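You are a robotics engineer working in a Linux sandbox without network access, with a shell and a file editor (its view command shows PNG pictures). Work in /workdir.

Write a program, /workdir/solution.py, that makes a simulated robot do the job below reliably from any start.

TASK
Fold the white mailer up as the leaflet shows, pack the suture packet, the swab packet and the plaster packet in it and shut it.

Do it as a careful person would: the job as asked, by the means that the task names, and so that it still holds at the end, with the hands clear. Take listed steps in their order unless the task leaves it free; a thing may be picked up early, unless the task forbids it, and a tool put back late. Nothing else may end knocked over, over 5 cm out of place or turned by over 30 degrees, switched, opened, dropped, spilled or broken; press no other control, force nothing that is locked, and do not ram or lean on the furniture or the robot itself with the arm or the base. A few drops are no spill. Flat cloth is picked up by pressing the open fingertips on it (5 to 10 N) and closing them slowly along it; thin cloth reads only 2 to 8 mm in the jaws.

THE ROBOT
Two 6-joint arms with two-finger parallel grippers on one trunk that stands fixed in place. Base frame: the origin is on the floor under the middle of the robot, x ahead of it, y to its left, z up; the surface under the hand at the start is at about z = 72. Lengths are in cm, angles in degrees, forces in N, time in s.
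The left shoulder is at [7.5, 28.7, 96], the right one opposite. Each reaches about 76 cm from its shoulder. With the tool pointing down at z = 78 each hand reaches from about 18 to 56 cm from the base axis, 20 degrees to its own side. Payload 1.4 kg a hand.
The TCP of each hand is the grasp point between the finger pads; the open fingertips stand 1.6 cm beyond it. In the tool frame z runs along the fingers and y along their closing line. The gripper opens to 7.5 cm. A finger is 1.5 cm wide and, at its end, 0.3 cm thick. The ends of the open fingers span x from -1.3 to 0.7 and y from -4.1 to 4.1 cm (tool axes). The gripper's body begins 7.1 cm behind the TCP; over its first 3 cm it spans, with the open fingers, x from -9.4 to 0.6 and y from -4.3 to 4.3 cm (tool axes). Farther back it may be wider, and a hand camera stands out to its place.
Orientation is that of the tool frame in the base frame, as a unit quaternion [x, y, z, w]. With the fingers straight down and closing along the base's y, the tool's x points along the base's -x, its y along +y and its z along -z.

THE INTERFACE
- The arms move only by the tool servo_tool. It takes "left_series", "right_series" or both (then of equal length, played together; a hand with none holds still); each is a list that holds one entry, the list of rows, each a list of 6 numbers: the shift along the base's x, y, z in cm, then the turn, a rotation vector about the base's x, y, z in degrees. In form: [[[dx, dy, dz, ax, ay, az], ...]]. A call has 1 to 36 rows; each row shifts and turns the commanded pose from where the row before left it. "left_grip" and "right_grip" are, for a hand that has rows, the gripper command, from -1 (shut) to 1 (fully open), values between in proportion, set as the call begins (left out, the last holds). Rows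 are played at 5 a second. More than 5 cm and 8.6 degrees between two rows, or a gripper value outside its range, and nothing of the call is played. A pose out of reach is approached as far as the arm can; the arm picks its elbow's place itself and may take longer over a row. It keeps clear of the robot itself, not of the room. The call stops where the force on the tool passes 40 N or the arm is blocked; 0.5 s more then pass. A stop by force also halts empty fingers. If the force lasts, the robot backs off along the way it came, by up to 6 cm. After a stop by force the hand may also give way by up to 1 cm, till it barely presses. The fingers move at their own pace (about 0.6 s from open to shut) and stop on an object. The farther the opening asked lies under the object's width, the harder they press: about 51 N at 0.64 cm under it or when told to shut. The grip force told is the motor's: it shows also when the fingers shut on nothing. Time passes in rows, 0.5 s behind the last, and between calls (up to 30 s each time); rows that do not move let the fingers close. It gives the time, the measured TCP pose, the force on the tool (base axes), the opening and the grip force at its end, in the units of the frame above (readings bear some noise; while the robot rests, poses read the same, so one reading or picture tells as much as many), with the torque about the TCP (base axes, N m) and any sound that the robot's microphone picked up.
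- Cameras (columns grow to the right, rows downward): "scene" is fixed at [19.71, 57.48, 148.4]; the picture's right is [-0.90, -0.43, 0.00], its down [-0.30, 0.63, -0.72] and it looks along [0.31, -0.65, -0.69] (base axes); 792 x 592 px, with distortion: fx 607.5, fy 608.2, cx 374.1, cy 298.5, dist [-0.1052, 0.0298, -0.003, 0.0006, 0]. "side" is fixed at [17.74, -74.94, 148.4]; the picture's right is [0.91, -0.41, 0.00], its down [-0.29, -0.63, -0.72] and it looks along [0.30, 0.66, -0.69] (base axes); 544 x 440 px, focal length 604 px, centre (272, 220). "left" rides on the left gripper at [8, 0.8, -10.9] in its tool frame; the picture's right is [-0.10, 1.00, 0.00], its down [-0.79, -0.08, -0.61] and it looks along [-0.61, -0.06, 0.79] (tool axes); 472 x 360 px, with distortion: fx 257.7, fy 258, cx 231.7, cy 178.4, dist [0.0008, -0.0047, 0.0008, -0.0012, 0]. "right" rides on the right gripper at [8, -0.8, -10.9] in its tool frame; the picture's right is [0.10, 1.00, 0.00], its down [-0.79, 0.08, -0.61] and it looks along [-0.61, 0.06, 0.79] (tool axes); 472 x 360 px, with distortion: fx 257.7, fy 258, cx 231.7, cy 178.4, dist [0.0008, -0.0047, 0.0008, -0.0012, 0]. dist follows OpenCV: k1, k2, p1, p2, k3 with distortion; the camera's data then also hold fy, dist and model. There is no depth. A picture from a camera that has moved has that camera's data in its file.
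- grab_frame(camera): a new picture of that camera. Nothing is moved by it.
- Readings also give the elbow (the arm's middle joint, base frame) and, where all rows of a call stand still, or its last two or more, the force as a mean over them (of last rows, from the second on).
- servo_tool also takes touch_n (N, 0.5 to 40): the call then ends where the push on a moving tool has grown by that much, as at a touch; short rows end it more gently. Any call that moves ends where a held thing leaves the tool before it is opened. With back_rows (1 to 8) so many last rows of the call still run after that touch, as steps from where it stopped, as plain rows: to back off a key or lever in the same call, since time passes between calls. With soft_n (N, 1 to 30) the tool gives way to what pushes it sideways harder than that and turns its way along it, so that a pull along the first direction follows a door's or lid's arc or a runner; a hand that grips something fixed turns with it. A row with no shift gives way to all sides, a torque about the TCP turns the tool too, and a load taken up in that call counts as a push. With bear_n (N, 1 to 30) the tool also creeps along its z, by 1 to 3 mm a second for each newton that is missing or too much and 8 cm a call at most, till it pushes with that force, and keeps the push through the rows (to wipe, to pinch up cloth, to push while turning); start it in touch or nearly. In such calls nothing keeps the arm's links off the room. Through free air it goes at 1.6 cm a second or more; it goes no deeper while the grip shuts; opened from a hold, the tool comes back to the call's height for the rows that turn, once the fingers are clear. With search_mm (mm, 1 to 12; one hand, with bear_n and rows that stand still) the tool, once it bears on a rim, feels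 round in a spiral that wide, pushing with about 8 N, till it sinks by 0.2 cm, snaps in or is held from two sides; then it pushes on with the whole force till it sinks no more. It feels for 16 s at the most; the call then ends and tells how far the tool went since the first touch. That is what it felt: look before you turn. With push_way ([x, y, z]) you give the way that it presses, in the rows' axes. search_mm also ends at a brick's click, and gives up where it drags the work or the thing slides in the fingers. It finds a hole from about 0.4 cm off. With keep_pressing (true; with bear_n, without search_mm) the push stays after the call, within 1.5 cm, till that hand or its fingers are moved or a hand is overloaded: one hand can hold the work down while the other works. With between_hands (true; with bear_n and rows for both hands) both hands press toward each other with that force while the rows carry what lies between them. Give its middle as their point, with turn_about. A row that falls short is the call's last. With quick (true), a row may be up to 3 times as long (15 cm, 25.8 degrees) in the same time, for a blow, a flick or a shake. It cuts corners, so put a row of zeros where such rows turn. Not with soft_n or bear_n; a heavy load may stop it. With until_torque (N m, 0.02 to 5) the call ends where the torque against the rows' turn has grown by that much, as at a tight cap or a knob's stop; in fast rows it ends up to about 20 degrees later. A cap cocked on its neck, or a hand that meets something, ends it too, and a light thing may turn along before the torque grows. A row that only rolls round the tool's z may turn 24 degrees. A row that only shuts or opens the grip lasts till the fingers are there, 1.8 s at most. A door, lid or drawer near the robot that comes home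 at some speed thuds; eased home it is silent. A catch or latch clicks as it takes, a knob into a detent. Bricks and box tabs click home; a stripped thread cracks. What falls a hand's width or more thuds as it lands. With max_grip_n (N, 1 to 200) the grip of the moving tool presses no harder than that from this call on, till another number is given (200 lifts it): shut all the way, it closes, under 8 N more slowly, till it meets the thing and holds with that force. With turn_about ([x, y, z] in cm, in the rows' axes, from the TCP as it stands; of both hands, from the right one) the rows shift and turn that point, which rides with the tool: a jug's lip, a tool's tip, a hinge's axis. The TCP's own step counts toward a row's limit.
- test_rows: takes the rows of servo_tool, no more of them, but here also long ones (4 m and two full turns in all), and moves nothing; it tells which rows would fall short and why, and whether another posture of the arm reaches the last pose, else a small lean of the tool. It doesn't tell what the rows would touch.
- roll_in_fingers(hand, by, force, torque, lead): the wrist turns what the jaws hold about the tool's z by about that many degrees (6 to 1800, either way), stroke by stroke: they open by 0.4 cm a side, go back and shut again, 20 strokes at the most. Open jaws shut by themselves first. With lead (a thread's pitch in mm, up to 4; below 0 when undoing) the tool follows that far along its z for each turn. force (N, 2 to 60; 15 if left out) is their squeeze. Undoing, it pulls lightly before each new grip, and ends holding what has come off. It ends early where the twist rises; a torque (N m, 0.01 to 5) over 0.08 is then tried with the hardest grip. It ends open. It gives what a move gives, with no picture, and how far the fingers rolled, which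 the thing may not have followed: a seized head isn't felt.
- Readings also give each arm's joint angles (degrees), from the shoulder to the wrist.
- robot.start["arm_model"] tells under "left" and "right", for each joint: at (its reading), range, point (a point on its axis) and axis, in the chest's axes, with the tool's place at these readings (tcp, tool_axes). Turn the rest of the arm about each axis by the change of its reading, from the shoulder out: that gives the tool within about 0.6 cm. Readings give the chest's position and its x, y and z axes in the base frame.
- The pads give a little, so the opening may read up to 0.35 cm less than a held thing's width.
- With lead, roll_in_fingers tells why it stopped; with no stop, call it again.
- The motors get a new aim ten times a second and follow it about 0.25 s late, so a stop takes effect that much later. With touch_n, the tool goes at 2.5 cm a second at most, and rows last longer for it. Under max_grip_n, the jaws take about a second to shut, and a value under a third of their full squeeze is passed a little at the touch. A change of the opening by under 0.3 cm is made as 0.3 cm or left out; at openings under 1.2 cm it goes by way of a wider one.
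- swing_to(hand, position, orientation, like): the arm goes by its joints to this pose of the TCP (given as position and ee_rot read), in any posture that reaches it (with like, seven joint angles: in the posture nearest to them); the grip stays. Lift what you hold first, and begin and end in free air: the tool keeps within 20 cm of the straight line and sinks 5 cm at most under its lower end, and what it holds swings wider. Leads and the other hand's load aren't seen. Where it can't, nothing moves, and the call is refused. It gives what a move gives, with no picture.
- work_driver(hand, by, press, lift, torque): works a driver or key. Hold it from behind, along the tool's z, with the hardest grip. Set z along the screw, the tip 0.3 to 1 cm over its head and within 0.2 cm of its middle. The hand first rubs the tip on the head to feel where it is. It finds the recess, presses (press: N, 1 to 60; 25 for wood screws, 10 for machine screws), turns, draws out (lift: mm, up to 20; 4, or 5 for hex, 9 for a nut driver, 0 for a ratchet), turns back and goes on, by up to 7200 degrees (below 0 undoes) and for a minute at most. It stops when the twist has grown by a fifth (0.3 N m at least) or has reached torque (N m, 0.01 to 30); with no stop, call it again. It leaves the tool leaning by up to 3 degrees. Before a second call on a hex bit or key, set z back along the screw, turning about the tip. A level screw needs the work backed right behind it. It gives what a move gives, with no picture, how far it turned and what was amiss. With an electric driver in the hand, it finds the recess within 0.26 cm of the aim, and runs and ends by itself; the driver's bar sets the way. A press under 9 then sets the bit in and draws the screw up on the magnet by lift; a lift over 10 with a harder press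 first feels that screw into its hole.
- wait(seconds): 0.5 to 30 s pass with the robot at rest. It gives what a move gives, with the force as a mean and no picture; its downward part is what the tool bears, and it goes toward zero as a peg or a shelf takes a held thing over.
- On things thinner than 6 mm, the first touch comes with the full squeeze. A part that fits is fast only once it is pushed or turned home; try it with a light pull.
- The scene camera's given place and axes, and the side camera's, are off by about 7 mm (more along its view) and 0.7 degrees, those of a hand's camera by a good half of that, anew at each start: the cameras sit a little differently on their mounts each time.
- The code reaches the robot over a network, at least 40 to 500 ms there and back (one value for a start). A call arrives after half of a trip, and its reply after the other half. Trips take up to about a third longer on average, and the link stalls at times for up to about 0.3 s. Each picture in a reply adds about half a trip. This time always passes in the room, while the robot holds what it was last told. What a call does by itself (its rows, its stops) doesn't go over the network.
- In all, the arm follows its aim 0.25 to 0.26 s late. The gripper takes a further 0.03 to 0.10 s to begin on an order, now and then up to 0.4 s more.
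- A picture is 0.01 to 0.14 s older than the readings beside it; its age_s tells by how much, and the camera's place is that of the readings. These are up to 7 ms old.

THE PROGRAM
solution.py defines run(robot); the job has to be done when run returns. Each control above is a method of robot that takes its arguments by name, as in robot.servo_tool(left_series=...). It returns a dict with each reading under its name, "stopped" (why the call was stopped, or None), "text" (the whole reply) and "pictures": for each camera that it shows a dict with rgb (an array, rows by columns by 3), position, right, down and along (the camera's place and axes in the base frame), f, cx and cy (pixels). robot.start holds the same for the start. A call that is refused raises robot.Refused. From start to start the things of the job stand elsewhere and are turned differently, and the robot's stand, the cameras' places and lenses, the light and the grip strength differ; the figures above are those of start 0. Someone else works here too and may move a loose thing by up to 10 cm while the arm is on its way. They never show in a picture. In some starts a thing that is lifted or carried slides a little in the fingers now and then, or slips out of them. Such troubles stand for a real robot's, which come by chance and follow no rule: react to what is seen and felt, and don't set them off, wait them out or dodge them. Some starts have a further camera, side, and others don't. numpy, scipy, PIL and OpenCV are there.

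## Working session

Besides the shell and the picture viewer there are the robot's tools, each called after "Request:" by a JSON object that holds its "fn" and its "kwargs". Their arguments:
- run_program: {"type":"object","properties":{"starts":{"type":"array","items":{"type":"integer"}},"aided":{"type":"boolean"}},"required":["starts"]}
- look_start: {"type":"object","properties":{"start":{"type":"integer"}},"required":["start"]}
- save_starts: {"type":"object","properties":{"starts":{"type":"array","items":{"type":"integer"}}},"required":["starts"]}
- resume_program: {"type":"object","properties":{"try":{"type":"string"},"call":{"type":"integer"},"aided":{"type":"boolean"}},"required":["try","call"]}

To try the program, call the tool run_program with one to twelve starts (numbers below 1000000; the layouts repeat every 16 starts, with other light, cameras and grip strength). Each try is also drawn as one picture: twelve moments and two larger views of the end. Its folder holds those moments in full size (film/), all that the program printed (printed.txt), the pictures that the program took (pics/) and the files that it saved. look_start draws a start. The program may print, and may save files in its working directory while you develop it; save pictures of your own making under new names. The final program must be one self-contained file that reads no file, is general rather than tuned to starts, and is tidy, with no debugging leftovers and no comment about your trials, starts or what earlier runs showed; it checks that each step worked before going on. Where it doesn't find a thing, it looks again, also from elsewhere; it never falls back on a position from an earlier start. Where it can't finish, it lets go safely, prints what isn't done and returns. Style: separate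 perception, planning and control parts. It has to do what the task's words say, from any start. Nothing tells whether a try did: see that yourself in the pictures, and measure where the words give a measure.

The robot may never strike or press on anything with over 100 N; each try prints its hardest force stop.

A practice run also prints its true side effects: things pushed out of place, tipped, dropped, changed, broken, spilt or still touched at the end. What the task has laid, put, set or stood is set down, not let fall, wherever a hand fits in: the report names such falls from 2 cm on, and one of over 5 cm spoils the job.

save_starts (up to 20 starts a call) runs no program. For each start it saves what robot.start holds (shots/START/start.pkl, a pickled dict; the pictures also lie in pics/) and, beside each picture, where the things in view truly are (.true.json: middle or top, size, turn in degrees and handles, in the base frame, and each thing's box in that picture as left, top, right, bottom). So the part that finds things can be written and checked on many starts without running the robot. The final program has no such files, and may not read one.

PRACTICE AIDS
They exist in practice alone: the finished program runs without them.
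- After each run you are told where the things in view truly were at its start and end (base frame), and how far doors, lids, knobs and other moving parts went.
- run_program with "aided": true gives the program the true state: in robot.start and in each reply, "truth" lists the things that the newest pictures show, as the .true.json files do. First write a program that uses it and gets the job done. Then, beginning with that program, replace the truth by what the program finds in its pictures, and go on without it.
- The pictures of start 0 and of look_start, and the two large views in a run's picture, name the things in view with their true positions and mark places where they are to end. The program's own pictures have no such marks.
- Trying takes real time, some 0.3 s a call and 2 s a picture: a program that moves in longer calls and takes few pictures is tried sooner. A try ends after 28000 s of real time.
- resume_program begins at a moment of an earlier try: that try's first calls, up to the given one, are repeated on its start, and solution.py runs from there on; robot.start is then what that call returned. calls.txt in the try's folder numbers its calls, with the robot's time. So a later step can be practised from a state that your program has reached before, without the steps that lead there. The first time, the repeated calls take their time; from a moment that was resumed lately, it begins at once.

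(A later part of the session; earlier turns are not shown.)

```bash
cd /workdir && cat src/60_moves.py
```

```text
# ======================================================================================
# Control: the moves of the hands on the mailer and the packets
# ======================================================================================

SIDE_WALL_U = -1.5      # where the fingers work on a side wall, clear of the standing lid
LID_V = -1.5            # ... and on the lid
ROLLING = 3.2           # the opening of fingers that roll a side wall over


class Moves:
    def __init__(self, robot):
        self.crew = Crew(robot)
        self.mailer, self.pins = None, {}

    def place(self, side):
        return Place(self.mailer, side)

    def pinch_fold(self, pinch, now):
        """Rolls up a flap that is folded by `now`, without pulling on the rest of the blank."""
        crew, side, root = self.crew, pinch.side, pinch.root(now)
        hand, dip = crew.hands[side], pinch.dip if now < 5 else -1

        def pressing(share, opening, force=24, pace=STEADY, dip=0):
            return hand.eased(pinch.waypoint(self.mailer, root, share, opening, force, pace, dip))

        first = pressing(0, OPEN, 0, SLOW, dip)
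        crew.swing(raised(first, 8), openings={side: OPEN})
        crew.approach(raised(first, 1.5))
        crew.follow(first, replace(first, push=24 * DOWN))
        root[:2] = self.place(side).local(hand.point(first.at))[:2]
        crew.follow(pressing(0, OPEN - 0.6, pace=0.1, dip=dip), openings={side: 0},
                    max_grip_n=pinch.bite if now < 5 else 9, rest=3)
        if now < 20:
            crew.follow(pressing(0.5, hand.opening - 0.3), pressing(1, hand.opening - 0.8, 16))
        else:
            for share in (0.17, 0.33, 0.5, 0.67, 0.83, 1, 1, 1, 1, 1):
                narrower = max(hand.opening - 0.9, 0)
                crew.follow(pressing(share, max(hand.opening - 0.5, 0), 24 - 8 * share), openings={side: narrower}, max_grip_n=12)
        for share, force in ((0.9, 5), (0.7, 2), (0.4, 0)):
            wider = min(hand.opening + 2, OPEN)
            crew.follow(pressing(share, wider, force, 2), openings={side: wider}, max_grip_n=200)
            root += 0.3 * pinch.inward
        crew.follow(raised(pressing(0.2, OPEN, 0), 1.5), raised(pressing(0.1, OPEN, 0, 2), 9), openings={side: OPEN})
        self.stand_by(side)

    def stand_by(self, *sides):
        mailer = facing_robot(self.mailer, 8)
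        self.crew.swing(*(standby(Place(mailer, side)) for side in sides), openings=dict.fromkeys(sides, OPEN))

    def pin(self, side, point, turn, force=20, opening=0):
        """Holds the mailer down with the fingertips."""
        crew, at = self.crew, self.place(side)
        goal = at(point, turn, SLOW, at=lowest(turn))
        crew.swing(raised(goal, 12), openings={side: opening})
        crew.approach(replace(raised(goal, 1.5), pace=STEADY))
        crew.follow(goal, replace(goal, push=force * DOWN))
        self.pins[side] = point, turn, goal.at, force

    def unpin(self, side):
        _, turn, corner, _ = self.pins.pop(side)
        at = self.place(side)
        goal = at(at.local(self.crew.hands[side].point(corner)), turn, SLOW, at=corner)
        self.crew.follow(goal, raised(goal, 1.5), replace(raised(goal, 12), pace=FAST))
        self.stand_by(side)

    @contextmanager
    def holding(self, side, let_go):
        """While one hand holds, the other works. After trouble, that one backs off before the first lets go."""
        try:
            yield
        except Trouble:
            self.back_off(-side)
            raise
        finally:
            let_go(side)

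    def pinned(self, side, *how):
        self.pin(side, *how)
        return self.holding(side, self.unpin)

    def push_along(self, there, back, meanwhile=lambda: None):
        side = there[0].side
        self.crew.swing(there[0], openings={side: 0})
        self.crew.follow(*there, rest=4)
        meanwhile()
        self.crew.follow(*back)
        self.stand_by(side)

    def drag(self, side, shift):
        """Presses the fingertips on the middle of the flat blank and draws it along the table."""
        turn = posture(145)
        self.pin(side, MIDDLE, rotation([0, 0, -side * self.mailer.yaw]) @ turn, 10, OPEN)
        first = Waypoint(side, self.crew.hands[side].point(lowest(turn)), self.crew.hands[side].pose()[1],
                         9 * DOWN + 3 * unit(shift), lowest(turn), 0.8)
        last = replace(first, point=first.point + shift)
        self.mailer = self.mailer.moved_to(*self.mailer.pose + 0.8 * shift)
        self.crew.follow(first, last, replace(last, push=3 * DOWN))
        self.unpin(side)

    def look_from(self, *poses):
        """The views of the hands' cameras from these poses."""
        views = []
        for goal in poses:
            self.crew.swing(goal, openings={goal.side: OPEN})
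            views.append(self.crew.look(goal.side))
        return views

    def come_over_ears(self, side):
        at = self.place(side)
        self.crew.swing(at((-4, 19, 16), posture(180, 10, -30)), at((-2, 14, 11), EDGES_DOWN), openings={side: OPEN})

    def draw_front_wall(self, side, force=14):
        """Presses the edge of one finger on the front ear and draws the front wall upright by it.

        Gives a move that lays both fingers on the ears, or None if the finger has slipped off.
        """
        crew, at, hand, folds = self.crew, self.place(side), self.crew.hands[side], self.mailer.folds
        first, *way = (on_front_ear(at, *now) for now in np.linspace((folds[FRONT], folds[part(side, "front ear")]), (88, 84), 4))
        crew.approach(replace(raised(first, 1.2), pace=STEADY), openings={side: EAR_SPAN}, max_grip_n=200)
        crew.follow(first, replace(first, push=force * DOWN))
        higher = np.clip(hand.point(first.at)[2] - first.point[2], -0.5, 0.5)
        crew.follow(*(replace(raised(goal, higher), push=force * DOWN) for goal in way))
        off = hand.point(first.at) - raised(way[-1], higher).point

        def hold_ears(wall, opening):
            goal = raised(on_both_ears(at, wall, opening), higher)
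            crew.follow(replace(goal, push=19 * DOWN), openings={side: opening}, max_grip_n=15)

        return hold_ears if off[2] > -0.7 and abs(off @ at.axes[:, 0]) < 1.4 else None

    def lift_off_ears(self, side):
        at, hand = self.place(side), self.crew.hands[side]
        goal = at(at.local(hand.point(EDGE)), EDGES_DOWN, SLOW, at=EDGE)
        self.crew.follow(goal, replace(raised(goal, max(TABLE_Z + 9 - goal.point[2], 0)), pace=0.7))

    def let_go_of_ears(self, side):
        at = self.place(side)
        self.lift_off_ears(side)
        self.crew.follow(at((-2, 14, 11), EDGES_DOWN, 2))
        self.crew.swing(at((-4, 19, 16), posture(180, 10, -30)))
        self.stand_by(side)

    def lift_side_wall(self, side):
        """Takes the inner wall by its faces and lifts it, which raises the outer wall."""
        crew, at = self.crew, self.place(side)
        outer, top, inner = (part(side, name) for name in ("outer wall", "wall top", "inner wall"))
        now, bent = self.mailer.folds[outer], self.mailer.bend(side)

        def at_wall(rise, bend, lever, gap=0.0, opening=0.0, pace=STEADY):
            turn = posture(180, 28, max(rise + bend, 35) - 90)
            point = at.behind(inner, (SIDE_WALL_U, 16.3 + lever), gap, {outer: rise, top: 0, inner: bend})
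            return at(np.maximum(point, [-np.inf, -np.inf, 0.7]), turn, pace, at=fingertip(turn, -1, opening))

        bend = max(bent, 35 - now)
        first = at_wall(now, bent, 8.5, 1.5, 3.2)
        crew.swing(raised(first, 6), openings={side: 3.2})
        crew.approach(raised(first, 1.5))
        crew.follow(first, at_wall(now, bent, 5.2, 1.2, 3.2), at_wall(now, bend, 4.5, 0, 3.2), at_wall(now, bend, 2.5, 0, 3.2))
        crew.follow(at_wall(now + 12, bend, 2.5, opening=0.3), openings={side: 0}, max_grip_n=12, rest=3)
        if crew.hands[side].opening < 0.1:
            raise Trouble("the inner wall is not between the fingers")
        most = np.clip(105 - bent, 50, 72)
        crew.follow(*(at_wall(rise, min(np.interp(rise, (15, most), (bend, max(bent, 20))), 112 - rise), 2.5, opening=0.3)
                      for rise in steps(min(now + 20, most), most, 10)))
        crew.follow(at_wall(40, max(bent, 15), 3.5, 0.5, 4), openings={side: 4}, max_grip_n=200)
        crew.follow(at_wall(40, max(bent, 15), 9, 1.5, 4, 2))
        self.stand_by(side)

    def astride(self, side, v, z, force=0, pace=0.7):
        """Waypoint of fingers on both sides of a side wall."""
        return self.place(side)((SIDE_WALL_U, v, z), posture(180, 28), pace, force * DOWN)

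    def on_outer_wall(self, side, v, z, lean, inward=0, down=0, pace=0.5):
        """Waypoint of the lower one of two leaning fingers; the upper one reaches over the wall's top."""
        turn = posture(180, 28, -lean)
        return self.place(side)((SIDE_WALL_U, v, z), turn, pace, (0, -inward, -down), fingertip(turn, -1, ROLLING))

    def roll_side_wall(self, side):
        """Pushes the outer wall upright and begins to roll the inner wall over the ears."""
        crew, at, leaning = self.crew, self.place(side), posture(180, 28, -58)
        outer, inner = part(side, "outer wall"), part(side, "inner wall")

        def behind(name, v, rise, finger, opening):
            return at(at.behind(name, (SIDE_WALL_U, v), 0.1, {outer: rise}), leaning, at=fingertip(leaning, finger, opening))

        if self.mailer.bend(side) > 80:
            now = self.mailer.folds[outer]
            up = [behind(outer, 14.5, rise, -1, ROLLING) for rise in steps(now, max(now, 80), 15)]
            outside = replace(up[0], point=up[0].point + at.axes @ [0, 2.5, 0.5], pace=2)
            crew.swing(backed(outside, 5), openings={side: ROLLING})
            crew.approach(outside)
        else:
            up = [behind(inner, 18.5, rise, 1, ROLLING) for rise in (60, 75, 80)]
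            outside = at((SIDE_WALL_U, 24.5, 3.3), leaning, 2)
            crew.swing(raised(outside, 8), openings={side: 0})
            crew.approach(outside)
            crew.follow(at((SIDE_WALL_U, 18.5, 1.4), leaning), *(behind(inner, 18.5, rise, 1, 0) for rise in (28, 45)))
        crew.follow(*up, self.on_outer_wall(side, 9.4, 5.2, 58, 2), openings={side: ROLLING}, rest=2, max_grip_n=200)

    def press_ridge(self, side):
        """The upper finger presses right on the wall's narrow top, so that its crease gives and not only the inner wall's."""
        crew, on_ridge = self.crew, self.on_outer_wall(side, 9.6, 3.6, 58, 0, 12)
        crew.follow(self.on_outer_wall(side, 9.6, 4.5, 58, 0, 6), on_ridge)
        _, v, z = self.place(side).local(crew.hands[side].point(on_ridge.at))
        crew.follow(self.on_outer_wall(side, v, z - 0.4, 58, 1.5, 29), rest=2)
        crew.follow(self.on_outer_wall(side, 9.5, 3.4, 55, 0, 6, 2), self.on_outer_wall(side, 9.6, 3, 25, 0, 2, STEADY))

    def stroke_side_wall(self, side, opening, home):
        """Squeezes the two layers of a side wall together and slides down them, which draws the tabs into their slots.

        So light a squeeze comes out differently each time, and is taken anew till the fingers can slide with it.
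        """
        crew, hand = self.crew, self.crew.hands[side]
        crew.follow(self.astride(side, 8.7, 1.6), openings={side: 2})
        for _ in range(5):
            crew.follow(self.astride(side, 9, 1.6), openings={side: 1.5})
            crew.grip(side, opening)
            if crew.clicks >= home:
                return
            if 7 < hand.squeeze < 18:
                break
            opening -= 0.04 * (hand.squeeze <= 7)
        with suppress(FellShort):
            crew.follow(hand.eased(self.astride(side, 9, 1.3, 2 * hand.squeeze), 11.3), rest=3)
        crew.follow(self.astride(side, 9, hand.point()[2] - TABLE_Z, 5))

    def seat_side_wall(self, side):
        """Works on a rolled side wall till its tabs click home. Tells whether both did."""
        crew, home = self.crew, self.crew.clicks + 2
        for attempt in range(3):
            if attempt:
                crew.follow(self.astride(side, 8.4, 2.2), openings={side: ROLLING})
                crew.follow(self.on_outer_wall(side, 9.6, 3.4, 25, 1, pace=STEADY), self.on_outer_wall(side, 9.4, 5, 58, 2, pace=STEADY))
            self.press_ridge(side)
            crew.follow(self.astride(side, 8.2, 1.6))
            for opening in (0.79, 0.76):
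                if crew.clicks < home:
                    self.stroke_side_wall(side, opening, home)
            if crew.clicks >= home:
                break
        for opening, v in ((3.5, 8.7), (5.5, 8.5), (OPEN, 8.5)):
            crew.follow(self.astride(side, v, 2.8), openings={side: opening})
        crew.follow(self.astride(side, 8.5, 7), self.astride(side, 9, 11), self.astride(side, 14, 14, pace=FAST))
        return crew.clicks >= home

    def slide(self, way, arrived):
        """Takes the standing front wall between the fingers and slides the mailer along by it."""
        crew, first, last = self.crew, way[0], way[-1]
        crew.swing(raised(first, 8), openings={first.side: 5})
        crew.approach(replace(backed(first, 4), pace=2), first)
        if not 0.1 < crew.grip(first.side, 0, 25) < 1:
            raise Trouble("the front wall is not between the fingers")
        self.mailer = arrived
        crew.follow(*(raised(goal, 0.2) for goal in way), last)
        crew.grip(first.side, 5, rest=2)
        crew.follow(backed(last, 4), replace(raised(last, 8), pace=FAST))

    def check_hold(self, side, packet):
        if abs(self.crew.hands[side].opening - packet.width) > 0.8:
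            raise Trouble(f"the {packet.name} is not in the fingers")

    def take_packet(self, packet, grasp):
        crew = self.crew
        crew.approach(replace(backed(grasp, 3), pace=2))
        crew.follow(grasp)
        crew.grip(grasp.side, 0, 10)
        self.check_hold(grasp.side, packet)
        crew.follow(raised(grasp, 4))
        self.check_hold(grasp.side, packet)

    def set_down(self, packet, goal):
        crew = self.crew
        crew.approach(replace(raised(goal, 4), pace=2))
        self.check_hold(goal.side, packet)
        crew.follow(goal)
        crew.grip(goal.side, OPEN, 10, rest=2)
        crew.follow(raised(goal, 3), replace(backed(goal, 9), pace=2))

    def rake(self, side, packet):
        """Draws a packet that is too far off toward the hand's shoulder."""
        x, y, _ = [packet.x, packet.y, 0] - self.crew.hands[side].arm.points[0]
        at, turn = Place(Mailer(packet.x, packet.y, np.degrees(np.arctan2(y, x))), side), posture(180, 44)
        far = max(at.local(corner)[0] for corner in packet.corners())
        behind, near = at((far + 2, 0, 0.8), turn), at((far - 9, 0, 0.8), turn)
        self.crew.swing(backed(raised(behind, 4), 8), raised(behind, 4), openings={side: 3})
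        self.crew.follow(behind, near, raised(near, 8))
        x, y, _ = at((-9, 0, 0), turn).point
        return replace(packet, x=x, y=y)

    def put_in(self, side, packet, pitch):
        """Lays the packet that a hand holds into the box, at its level."""
        crew, at, turn = self.crew, self.place(side), posture(90, max(pitch, -5), 17)
        above = at((-1, 0.5, 11), turn, 2, at=PADS)
        crew.swing(at((-3, 27, 11), turn, at=PADS))
        self.check_hold(side, packet)
        crew.approach(above)
        self.check_hold(side, packet)
        crew.follow(at((1.5 - 0.2 * packet.level, 0.5, 1.9 + packet.level), turn, at=PADS))
        crew.grip(side, packet.width + 0.8, 10, rest=2)
        crew.follow(replace(above, pace=STEADY))

    def look_inside(self, side):
        crew, at, turn = self.crew, self.place(side), posture(90, 13, 15)
        crew.follow(at((-1.5, 0.5, 12), turn, 2, at=PADS), openings={side: 5.5}, max_grip_n=200)
        view = crew.look(side)
        crew.follow(at((-3, 16, 14), turn, FAST, at=PADS))
        return view

    def on_tuck_flap(self, side, fold, lid=None, gap=0.0, v=2, push=(0, 0, 0), pace=STEADY):
        """Waypoint of fingers that hold the tuck flap from above, if it and the lid were folded so."""
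        at, folds = self.place(side), self.mailer.folds
        lid = folds[LID] if lid is None else lid
        point = at.behind(TUCK, (23.3 + gap, v), -CARD / 2, {TUCK: fold, LID: lid})
        return at(point, posture(90, 15, folds[BACK] + lid + fold - 90), pace, push)

    def hold_lid(self, side):
        """Comes to the tuck flap from the side, edge on, and grips it."""
        crew, now = self.crew, self.mailer.folds[TUCK]
        crew.swing(self.place(side)((0, 19, 22), posture(90, 15)), self.on_tuck_flap(side, now, gap=2, v=15), openings={side: 5})
        crew.approach(self.on_tuck_flap(side, now, gap=2, v=11.5))
        crew.follow(self.on_tuck_flap(side, now, gap=2, v=4, pace=1.5), self.on_tuck_flap(side, now))
        if crew.grip(side, 0, 40) < 0.1:
            raise Trouble("the tuck flap is not between the fingers")
        crew.follow(self.on_tuck_flap(side, now, push=8 * DOWN))

    def let_go_of_lid(self, side, fold, lid=None):
        crew = self.crew
        crew.follow(self.on_tuck_flap(side, fold, lid))
        crew.grip(side, 4.5, rest=2)
        crew.follow(self.on_tuck_flap(side, fold, lid, 2.5, 3), self.on_tuck_flap(side, fold, lid, 2.5, 16, pace=2))
        crew.swing(self.place(side)((-2, 19, 21), posture(90, 15)))
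        self.stand_by(side)

    def bend_tuck_flap(self, side):
        """With the tuck flap in the fingers: folds it, then eases the lid's stiff crease by leaning the lid forward."""
        now, lid = self.mailer.folds["tuck flap"], self.mailer.folds["lid"]
        self.crew.follow(*(self.on_tuck_flap(side, fold, np.interp(fold, (40, 120), (lid, -28)), push=np.interp(fold, (30, 60), (8, 2)) * DOWN)
                           for fold in [*steps(now, 120, 10), 90, 65]))
        self.crew.follow(*(self.on_tuck_flap(side, 58 - 0.6 * fold, max(fold, lid), push=(-onward, 0, -4))
                           for fold, onward in ((0, 0), (10, 3), (20, 3), (30, 2), (38, 1))))
        self.let_go_of_lid(side, 56, max(16, lid))

    def pin_side_wall(self, side, force=16):
        """Holds the box down with one fingertip on top of a side wall; the other one finds the wall's outer face."""
        crew, at, turn = self.crew, self.place(side), posture(180, 28, -50)
        goal = at((1, 8.7, HEIGHT + CARD), turn, SLOW, at=fingertip(turn, 1, 1.2))
        crew.swing(replace(goal, point=goal.point + at.axes @ [0, 6, 5]), openings={side: 1.2})
        crew.approach(replace(goal, point=goal.point + at.axes @ [0, 1.2, 0.5], pace=STEADY))
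        crew.follow(goal, replace(goal, push=(at.axes @ [0, -1, -force])))

    def let_go_of_side_wall(self, side):
        at, hand = self.place(side), self.crew.hands[side]
        goal = Waypoint(side, hand.point(), hand.pose()[1], np.zeros(3), TIP, SLOW)
        self.crew.follow(goal, *(replace(goal, point=goal.point + at.axes @ shift, pace=pace)
                                 for shift, pace in (([0, 0.5, 0.9], SLOW), ([0, 2.5, 2.5], STEADY), ([0, 7, 5], FAST))),
                         openings={side: 2})
        self.stand_by(side)

    def on_lid(self, side, lid, lean, opening, gap=0.0, force=3):
        """Waypoint of the rear finger on the lid, if that leant by `lid` from the upright."""
        at, turn = self.place(side), posture(90, 15, lean)
        point = at.behind("lid", (17.5, LID_V), gap, {"lid": lid + 90 - self.mailer.folds["back wall"]})
        return at(point, turn, 0.6, force * DOWN, fingertip(turn, -1, opening))

    def lower_lid(self, side, radius=9.55):
        """One finger keeps the tuck flap bent just enough to pass the front wall while the other brings the lid down."""
        crew, at, hand = self.crew, self.place(side), self.crew.hands[side]
        back = self.mailer.folds["back wall"] - 90
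        now, bent = back + self.mailer.folds["lid"], self.mailer.folds["tuck flap"]
        hinge = at.behind("lid", (11.72, LID_V), -CARD / 2, {})

        def polar(which):
            u, _, z = at.local(hand.point(fingertip(hand.pose()[1], which, hand.opening) * [1, side, 1])) - hinge
            return np.hypot(u, z), np.degrees(np.arctan2(-u, z))

        turn, widest = posture(90, 15), 5.8
        over = [at(at.behind("tuck flap", (26.4, LID_V), 0, {"tuck flap": fold, "lid": now - back + 0.15 * (fold - bent)}),
                   turn, 0.6, rotation([0, -30, 0]) @ [0, 0, -2], fingertip(turn, 1, widest)) for fold in steps(bent, 108, 12)]
        first = replace(over[0], push=np.zeros(3))
        crew.swing(replace(first, point=first.point + at.axes @ [0, 12, 2.5]), openings={side: widest})
        crew.approach(replace(raised(first, 2), pace=2))
        crew.follow(first, *over[1:])
        inward, onward = 2.3, 1.5
        for angles in ((52, 60, 68, 75, 81, 85, 85), (75, 70, 70, 81, 85, 85)):
            for angle in angles:
                turn, about_hinge = posture(90, 15, np.clip(angle - 66, 0, 14)), rotation([0, -angle, 0])
                opening = max(hand.opening - 0.4, 4.4)
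                crew.follow(at(hinge + about_hinge @ [0, 0, radius], turn, 0.7, about_hinge @ [-onward, 0, -inward],
                               fingertip(turn, 1, opening)), openings={side: opening})
                distance, reached = polar(1)
                inward = np.clip(inward + 1.2 * (distance - radius) - 0.15, -1, 4.5)
                onward = np.clip(onward + 0.3 * (angle - reached), 0, 7)
            if polar(-1)[1] > 61:
                break
            radius, inward, onward = radius - 0.5, inward + 0.5, 1.5
        else:
            raise Trouble("the lid does not come down")
        crew.follow(self.on_lid(side, 71, 14, 5.4, force=6), openings={side: 5.4})
        crew.follow(self.on_lid(side, 74, 3, 6, force=6), self.on_lid(side, 78, 0, 7, force=6), openings={side: 7})

    def come_onto_lid(self, side):
        goal = self.on_lid(side, self.mailer.folds[BACK] + self.mailer.folds[LID] - 90, 0, 7, force=0)
        self.crew.swing(raised(goal, 8), openings={side: 7})
        self.crew.follow(goal)

    def press_lid_home(self, side):
        shut = self.on_lid(side, 90, 0, 7)
        self.crew.follow(shut, replace(shut, push=12 * DOWN), rest=3)
        self.crew.follow(shut, self.on_lid(side, 90, 0, 7, 2, 0), replace(self.on_lid(side, 90, 0, 7, 10, 0), pace=2))
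        self.stand_by(side)

    def back_off(self, *sides):
        """Lets go of whatever these hands hold or press, and takes them up and out of the way."""
        for side in sides:
            hand = self.crew.hands[side]
            hand.forget_plan()
            here = Waypoint(side, hand.point(), hand.pose()[1], np.zeros(3), TIP, STEADY)
            clear = backed(here, 4)
            clear = replace(raised(clear, max(TABLE_Z + 14 - clear.point[2], 0)), pace=2)
            opening = min(hand.opening + 2.5, OPEN)
            for goal in (here, backed(here, 4), clear) if here.point[2] < TABLE_Z + 16 else ():
                with suppress(Trouble):
                    self.crew.follow(goal, openings={side: opening}, max_grip_n=200)
        for side in sorted(sides, key=lambda side: -side * self.crew.hands[side].point()[1]):
            with suppress(Trouble):
                self.stand_by(side)
```

```bash
cd /workdir && cat src/70_job.py
```

```text
# ======================================================================================
# The job
# ======================================================================================

SIDE_PIN = (0, 18, CARD), posture(90, 38), 22, OPEN     # on a side wall that still lies flat
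FLOOR_PIN = (-1, 3.6, CARD), posture(90, 30, 8), 15


class Job(Moves):
    def __init__(self, robot):
        super().__init__(robot)
        self.station = None     # the pose (x, y, yaw) in which the mailer is worked on
        self.bare = None        # the cells of the table's map on which a packet may be put
        self.packets = {packet.name: packet for packet in PACKETS}      # those outside the box
        self.put_aside = set()  # names of packets
        self.doubts = dict.fromkeys(SIDES, 3)       # goes that a side wall gets while its tabs aren't heard to click
        self.other_dips = cycle((0, -1, 1))         # so that a pinch that fails isn't repeated just so
        self.stirred = {}       # creases that were worked on since the last survey, and their likely folds

    def fold(self, name):
        return self.mailer.folds[name]

    def do(self):
        self.achieve("finding the blank", lambda: self.station is not None, self.get_bearings)
        for side in SIDES:
            self.work("creasing an inner wall", lambda: self.mailer.bend(side) > 15, self.crease_inner_wall, side, tries=5)
        self.work("raising the front wall", lambda: self.fold(FRONT) > 72, self.raise_front_wall)
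        self.work("raising the back wall", lambda: self.fold(BACK) > 70, self.raise_back_wall, tries=5)
        self.station[0] = max(self.station[0], LEAST_X)
        for side in SIDES:
            self.work("folding the ears in", lambda: not self.open_ears(side), self.fold_ears, side)
        for side in (RIGHT, LEFT):
            self.work("locking a side wall", lambda: self.is_seated(side), self.lock_side_wall, side, tries=6)
        for name in list(self.packets):
            self.work(f"packing the {name}", lambda: name not in self.packets, self.pack, name, tries=6)
        self.work("shutting the lid", self.is_shut, self.shut)

    def achieve(self, what, done, step, *arguments, tries=4):
        """Repeats a step till its result is seen."""
        for _ in range(tries):
            if done():
                return
            try:
                step(*arguments)
            except Trouble as trouble:
                print(f"{what}: {trouble}")
                self.recover()
        if not done():
            raise GiveUp(what)

    def work(self, what, done, step, *arguments, tries=4):
        """The same for a step that needs the mailer at the work place."""
        def in_place():
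            self.achieve("laying the mailer straight", self.is_in_place, self.put_in_place, tries=24)
            step(*arguments)

        self.achieve(what, done, in_place, tries=tries)

    def recover(self):
        if self.station is not None:
            self.back_off(*SIDES)
            try:
                self.survey(*SIDES)
            except Trouble as trouble:
                raise GiveUp("finding the mailer again") from trouble

    # ---- Looking

    def get_bearings(self):
        """Finds the blank, calibrates the arms and cameras on it, and chooses the work place."""
        crew = self.crew
        crew.swing(*map(parked, SIDES), openings=dict.fromkeys(SIDES, OPEN))
        blank = self.search_blank()
        views = [self.look_from(*calibration_looks(blank, side), parked(side)) for side in SIDES]
        self.mailer = calibrate_arms([crew.hands[side].arm for side in SIDES], views, blank)
        if self.mailer is None:
            raise Trouble("the hands' cameras disagree about the blank")
        for name in crew.fixed_cameras:
            view = crew.look(name)
            aim_roughly(view, self.mailer, 3.2)
            if fit_edges([view], self.mailer, (8, 5, 3, 3), camera=(1, 1)).support.sum() > 100:
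                crew.fixed_poses[name] = view.position, view.axes
        views = self.look_over_table()
        self.bare = bare_table(views, self.mailer) | cells_under([packet.corners() for packet in self.known_packets()], 3)
        edge = max(table_edge(view, self.mailer) for view in views)
        self.bare &= MAP_X > edge + 1
        self.station = np.array([np.clip(edge + HALF_DEPTH + 1, 36, 43), 0, 0])
        self.stand_by(*SIDES)
        self.survey(*SIDES)

    def search_blank(self):
        fits = [find_blank(self.crew.look(name)) for name in self.crew.fixed_cameras]
        if max(fit.support.sum() for fit in fits) < 120:
            fits += [find_blank(view) for side in SIDES for view in self.look_from(*table_looks(side))]
        best = max(fits, key=lambda fit: fit.support.sum())
        if best.support.sum() < 60:
            raise Trouble("the blank is not in sight")
        return best.mailer

    def look_over_table(self):
        """Notes where the packets are that can be seen from afar; gives the hands' views."""
        views = [view for side in SIDES for view in self.look_from(*table_looks(side))]
        fixed = [self.crew.look(name) for name in self.crew.fixed_poses]
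        for name, packet in self.packets.items():
            found, _ = min((find_packet(view, packet) for view in views + fixed), key=lambda match: match[1])
            self.packets[name] = found or replace(packet, x=np.nan)
        return views

    def survey(self, *sides):
        """Measures the mailer's place and folds with the cameras of these hands, which stand by."""
        views = [self.crew.look(side) for side in sides]
        fit = track_mailer(views, self.mailer, self.stirred)
        if fit.share < 0.62 and len(sides) > 1:
            views += self.look_from(*(second_look(facing_robot(self.mailer), side) for side in sides))
            self.stand_by(*sides)
            fit = track_mailer(views, self.mailer, self.stirred)
        if fit.share < 0.5:
            raise Trouble("the mailer is not seen clearly")
        self.mailer, self.stirred = fit.mailer, {}

    # ---- The packets

    def known_packets(self):
        return [packet for packet in self.packets.values() if not np.isnan(packet.x)]

    def reach_for(self, name):
        """Brings a hand over a packet, till its camera shows the packet where it was expected. Gives the grasp."""
        for _ in range(6):
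            if np.isnan(self.packets[name].x):
                self.look_over_table()
            packet = self.packets[name]
            if np.isnan(packet.x):
                raise Trouble(f"the {name} is not in sight")
            side = LEFT if packet.y > 0 else RIGHT
            arm = self.crew.hands[side].arm
            grasp = packet_grasp(arm, side, packet)
            if grasp is None:
                self.packets[name] = self.rake(side, packet)
                continue
            found, misfit = find_packet(*self.look_from(backed(grasp[0], 9)), packet)
            self.packets[name] = found or replace(packet, x=np.nan)
            if found and np.hypot(found.x - packet.x, found.y - packet.y) < (1.5 if misfit < 0.3 else 0.7):
                if abs(wrapped(found.yaw - packet.yaw, 180)) < 12:
                    return moved_along(grasp[0], packet, found), grasp[1]
        raise Trouble(f"the {name} can't be reached")

    @contextmanager
    def carrying(self, name):
        """Holds a packet; if the way fails with the packet still in the fingers, it is put back."""
        grasp, pitch = self.reach_for(name)
        packet = self.packets[name]
        try:
            self.take_packet(packet, grasp)
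            yield grasp, pitch
        except Trouble:
            if abs(self.crew.hands[grasp.side].opening - packet.width) < 0.8:
                self.crew.swing(raised(grasp, 9))
                self.set_down(packet, grasp)
            raise

    def move_aside(self, name, needed):
        with self.carrying(name) as (grasp, pitch):
            side, packet = grasp.side, self.packets[name]
            others = [other for other in self.known_packets() if other.name != name]
            spot = packet_spot(self.crew.hands[side].arm, side, packet, pitch, needed, others, self.bare)
            self.set_down(packet, laid_down(side, spot, pitch))
            self.packets[name] = spot
            self.put_aside.add(name)
        self.crew.swing(parked(side))

    def pack(self, name):
        side, level = LEFT, CARD + PACKET_HEIGHT * (len(PACKETS) - len(self.packets))
        try:
            with self.carrying(name) as (grasp, pitch):
                side = grasp.side
                self.crew.follow(replace(raised(grasp, 9), pace=2))
                self.put_in(side, replace(self.packets[name], level=level), pitch)
        except Trouble as trouble:
            print(f"packing the {name}: {trouble}")
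            self.recover()
        if shows_inside(self.look_inside(side), self.mailer, replace(self.packets[name], level=level)):
            del self.packets[name]
        self.stand_by(*SIDES)
        self.survey(*SIDES)

    # ---- The work place

    def is_in_place(self):
        """The side walls are locked in a narrower range of places than the rest of the work needs."""
        x, y, yaw = self.mailer.pose - self.station
        slack = 1.7 if all(map(self.is_seated, SIDES)) else 1
        return self.fold(FRONT) > 55 and -1 < x < 1.6 * slack and abs(y) < 2.5 * slack and abs(wrapped(yaw)) < 5.5 * slack

    def put_in_place(self):
        """One step toward the work place: the way is cleared, the front wall raised, and the mailer slid by that."""
        needed = needed_room(self.mailer, self.station)
        in_the_way = [name for name in self.packets if self.is_in_the_way(name, needed)]
        for name in in_the_way:
            self.achieve(f"moving the {name} aside", lambda: not self.is_in_the_way(name, needed), self.move_aside, name, needed)
        if not in_the_way:
            arms = {side: hand.arm for side, hand in self.crew.hands.items()}
            if self.fold(FRONT) > 55:
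                way, arrived = slide_by_front_wall(arms, self.mailer, self.station)
                self.make_room_for(way[0].side)
                self.slide(way, arrived)
            elif pinch := front_wall_pinch(arms, self.mailer):
                self.make_room_for(pinch.side)
                self.stirred[FRONT] = 23 if self.fold(FRONT) < 15 else 80
                self.pinch_fold(replace(pinch, dip=pinch.dip + next(self.other_dips)), self.fold(FRONT))
            else:
                side = LEFT if self.mailer.y > 0 else RIGHT
                self.make_room_for(side)
                self.drag(side, shift_into_reach(arms, self.mailer, self.station))
        self.stand_by(*SIDES)
        self.survey(*SIDES)

    def make_room_for(self, side):
        self.crew.swing(parked(-side))

    def is_in_the_way(self, name, needed):
        packet = self.packets[name]
        return np.isnan(packet.x) or lies_in(packet, core(needed) if name in self.put_aside else needed)

    # ---- Folding

    def crease_inner_wall(self, side):
        """While the wall lies flat: bends it up a little, so that a finger gets under it later."""
        self.stirred[part(side, "inner wall")] = 22
        self.pinch_fold(Pinch(side, (0, 16.3), 180, 1, 6.2, pitch=(5, 10), most_inset=0.6, bite=12), self.mailer.bend(side))
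        self.survey(side)

    def push(self, side, way, name, likely):
        self.stirred[name] = likely
        self.push_along(*way(self.place(side)))
        self.survey(side)

    def raise_front_wall(self):
        with self.pinned(RIGHT, *SIDE_PIN):
            self.push(LEFT, front_wall_way, FRONT, 80)

    def raise_back_wall(self):
        with self.pinned(RIGHT, *SIDE_PIN):
            if self.fold(BACK) < 8:
                self.stirred[BACK] = 15
                self.pinch_fold(Pinch(LEFT, (HALF_DEPTH, 10.8), 90, 1, 6.0, tilt=42), self.fold(BACK))
                self.survey(LEFT)
            if self.fold(BACK) >= 8:
                self.push(LEFT, back_wall_way, BACK, 78)
        self.survey(*SIDES)

    def open_ears(self, side):
        return [name for name in ("front ear", "back ear") if self.fold(part(side, name)) < 66]

    def fold_ears(self, side):
        with self.pinned(-side, *(FLOOR_PIN if self.mailer.is_locked(-side) else SIDE_PIN)):
            for name in self.open_ears(side):
                self.push(side, front_ear_way if name == "front ear" else back_ear_way, part(side, name), 78)
        self.survey(*SIDES)

    def draw_walls_square(self, side):
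        """Has a hand hold the front and back walls upright by its side's ears. Lifts it again if that fails."""
        ears, outer = [part(side, "front ear"), part(side, "back ear")], part(-side, "outer wall")
        if hold_ears := self.draw_front_wall(side):
            wall, opening = 88, EAR_SPAN
            self.push_along(*back_wall_upright_way(self.place(-side), min(self.fold(BACK) - 5, 55)),
                            meanwhile=partial(hold_ears, wall, opening))
            for _ in range(4):
                self.stirred.update({FRONT: 87, BACK: 87, outer: self.fold(outer), **dict.fromkeys(ears, 82)})
                self.survey(-side)
                short = 89 - np.array([self.fold(FRONT), self.fold(BACK)])
                if short.max() < 2.2 and short.min() > -3.5:
                    return True
                if short.max() > 12 or opening < 4.5:
                    break
                short = np.clip(short, -4, 7)
                wall, opening = wall + short[0], opening - 0.107 * short.sum()
                hold_ears(wall, opening)
        self.lift_off_ears(side)
        self.stirred.update({FRONT: 74, BACK: 68, **dict.fromkeys(ears, 76)})
        self.survey(-side)
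        return False

    @contextmanager
    def walls_square(self, side):
        self.come_over_ears(side)
        with self.holding(side, self.let_go_of_ears):
            if not any(self.draw_walls_square(side) for _ in range(3)):
                raise Trouble("the walls don't come square")
            yield

    def raise_side_wall(self, side):
        with self.pinned(-side, *FLOOR_PIN):
            self.stirred.update({part(side, "outer wall"): 32, part(side, "inner wall"): self.fold(part(side, "inner wall"))})
            self.lift_side_wall(side)
        self.survey(*SIDES)

    def is_seated(self, side):
        return self.mailer.is_locked(side) and self.doubts[side] <= 0

    def lock_side_wall(self, side):
        outer, top, inner = (part(side, name) for name in ("outer wall", "wall top", "inner wall"))
        for other in SIDES:
            if self.fold(part(other, "outer wall")) < 20:
                self.work("folding the ears in", lambda: not self.open_ears(other), self.fold_ears, other)
        self.work("raising a side wall", lambda: self.fold(outer) > 18, self.raise_side_wall, side)
        with self.pinned(-side, *FLOOR_PIN) if self.mailer.is_locked(-side) else self.walls_square(-side):
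            locked = {outer: 90, top: 90, inner: 90}
            self.stirred.update(locked)
            self.roll_side_wall(side)
            self.mailer = self.mailer.with_folds({outer: 51, top: 42, inner: 66})   # unless it locks
            self.doubts[side] -= 1
            if self.seat_side_wall(side):
                self.mailer, self.stirred, self.doubts[side] = self.mailer.with_folds(locked), {}, 0
            self.stand_by(side)
        self.stirred.update({FRONT: 84, BACK: 84})
        self.survey(*SIDES)

    # ---- Shutting

    def is_shut(self):
        return self.fold(BACK) + self.fold(LID) > 176 and self.fold(TUCK) > 75

    def fold_wing(self, side):
        self.hold_lid(-side)
        self.stirred.update({LID: self.fold(LID), part(side, "lid wing"): 94})
        with self.holding(-side, lambda holder: self.let_go_of_lid(holder, self.fold(TUCK))):
            self.push_along(*wing_way(self.place(side)))
        self.survey(*SIDES)

    def fold_tuck_flap(self):
        self.pin_side_wall(RIGHT)
        with self.holding(RIGHT, self.let_go_of_side_wall):
            self.hold_lid(LEFT)
            self.stirred.update({LID: 15, TUCK: 54})
            self.bend_tuck_flap(LEFT)
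        self.survey(*SIDES)

    def shut(self):
        for side in SIDES:
            self.work("folding a wing in", lambda: self.fold(part(side, "lid wing")) > 86, self.fold_wing, side)
        self.work("folding the tuck flap", lambda: self.fold(TUCK) > 40, self.fold_tuck_flap)
        self.stirred.update({LID: 91, TUCK: 90})
        if self.fold(LID) < 55:
            self.pin_side_wall(RIGHT)
            with self.holding(RIGHT, self.let_go_of_side_wall):
                self.lower_lid(LEFT)
        else:
            self.come_onto_lid(LEFT)
        self.press_lid_home(LEFT)
        self.survey(*SIDES)


def run(robot):
    job = Job(robot)
    try:
        job.do()
        print("The mailer is folded, packed and shut.")
    except GiveUp as step:
        print(f"Not done: {step}, and what comes after it.")
    with suppress(Trouble):
        job.crew.swing(*map(parked, SIDES), openings=dict.fromkeys(SIDES, OPEN))
```

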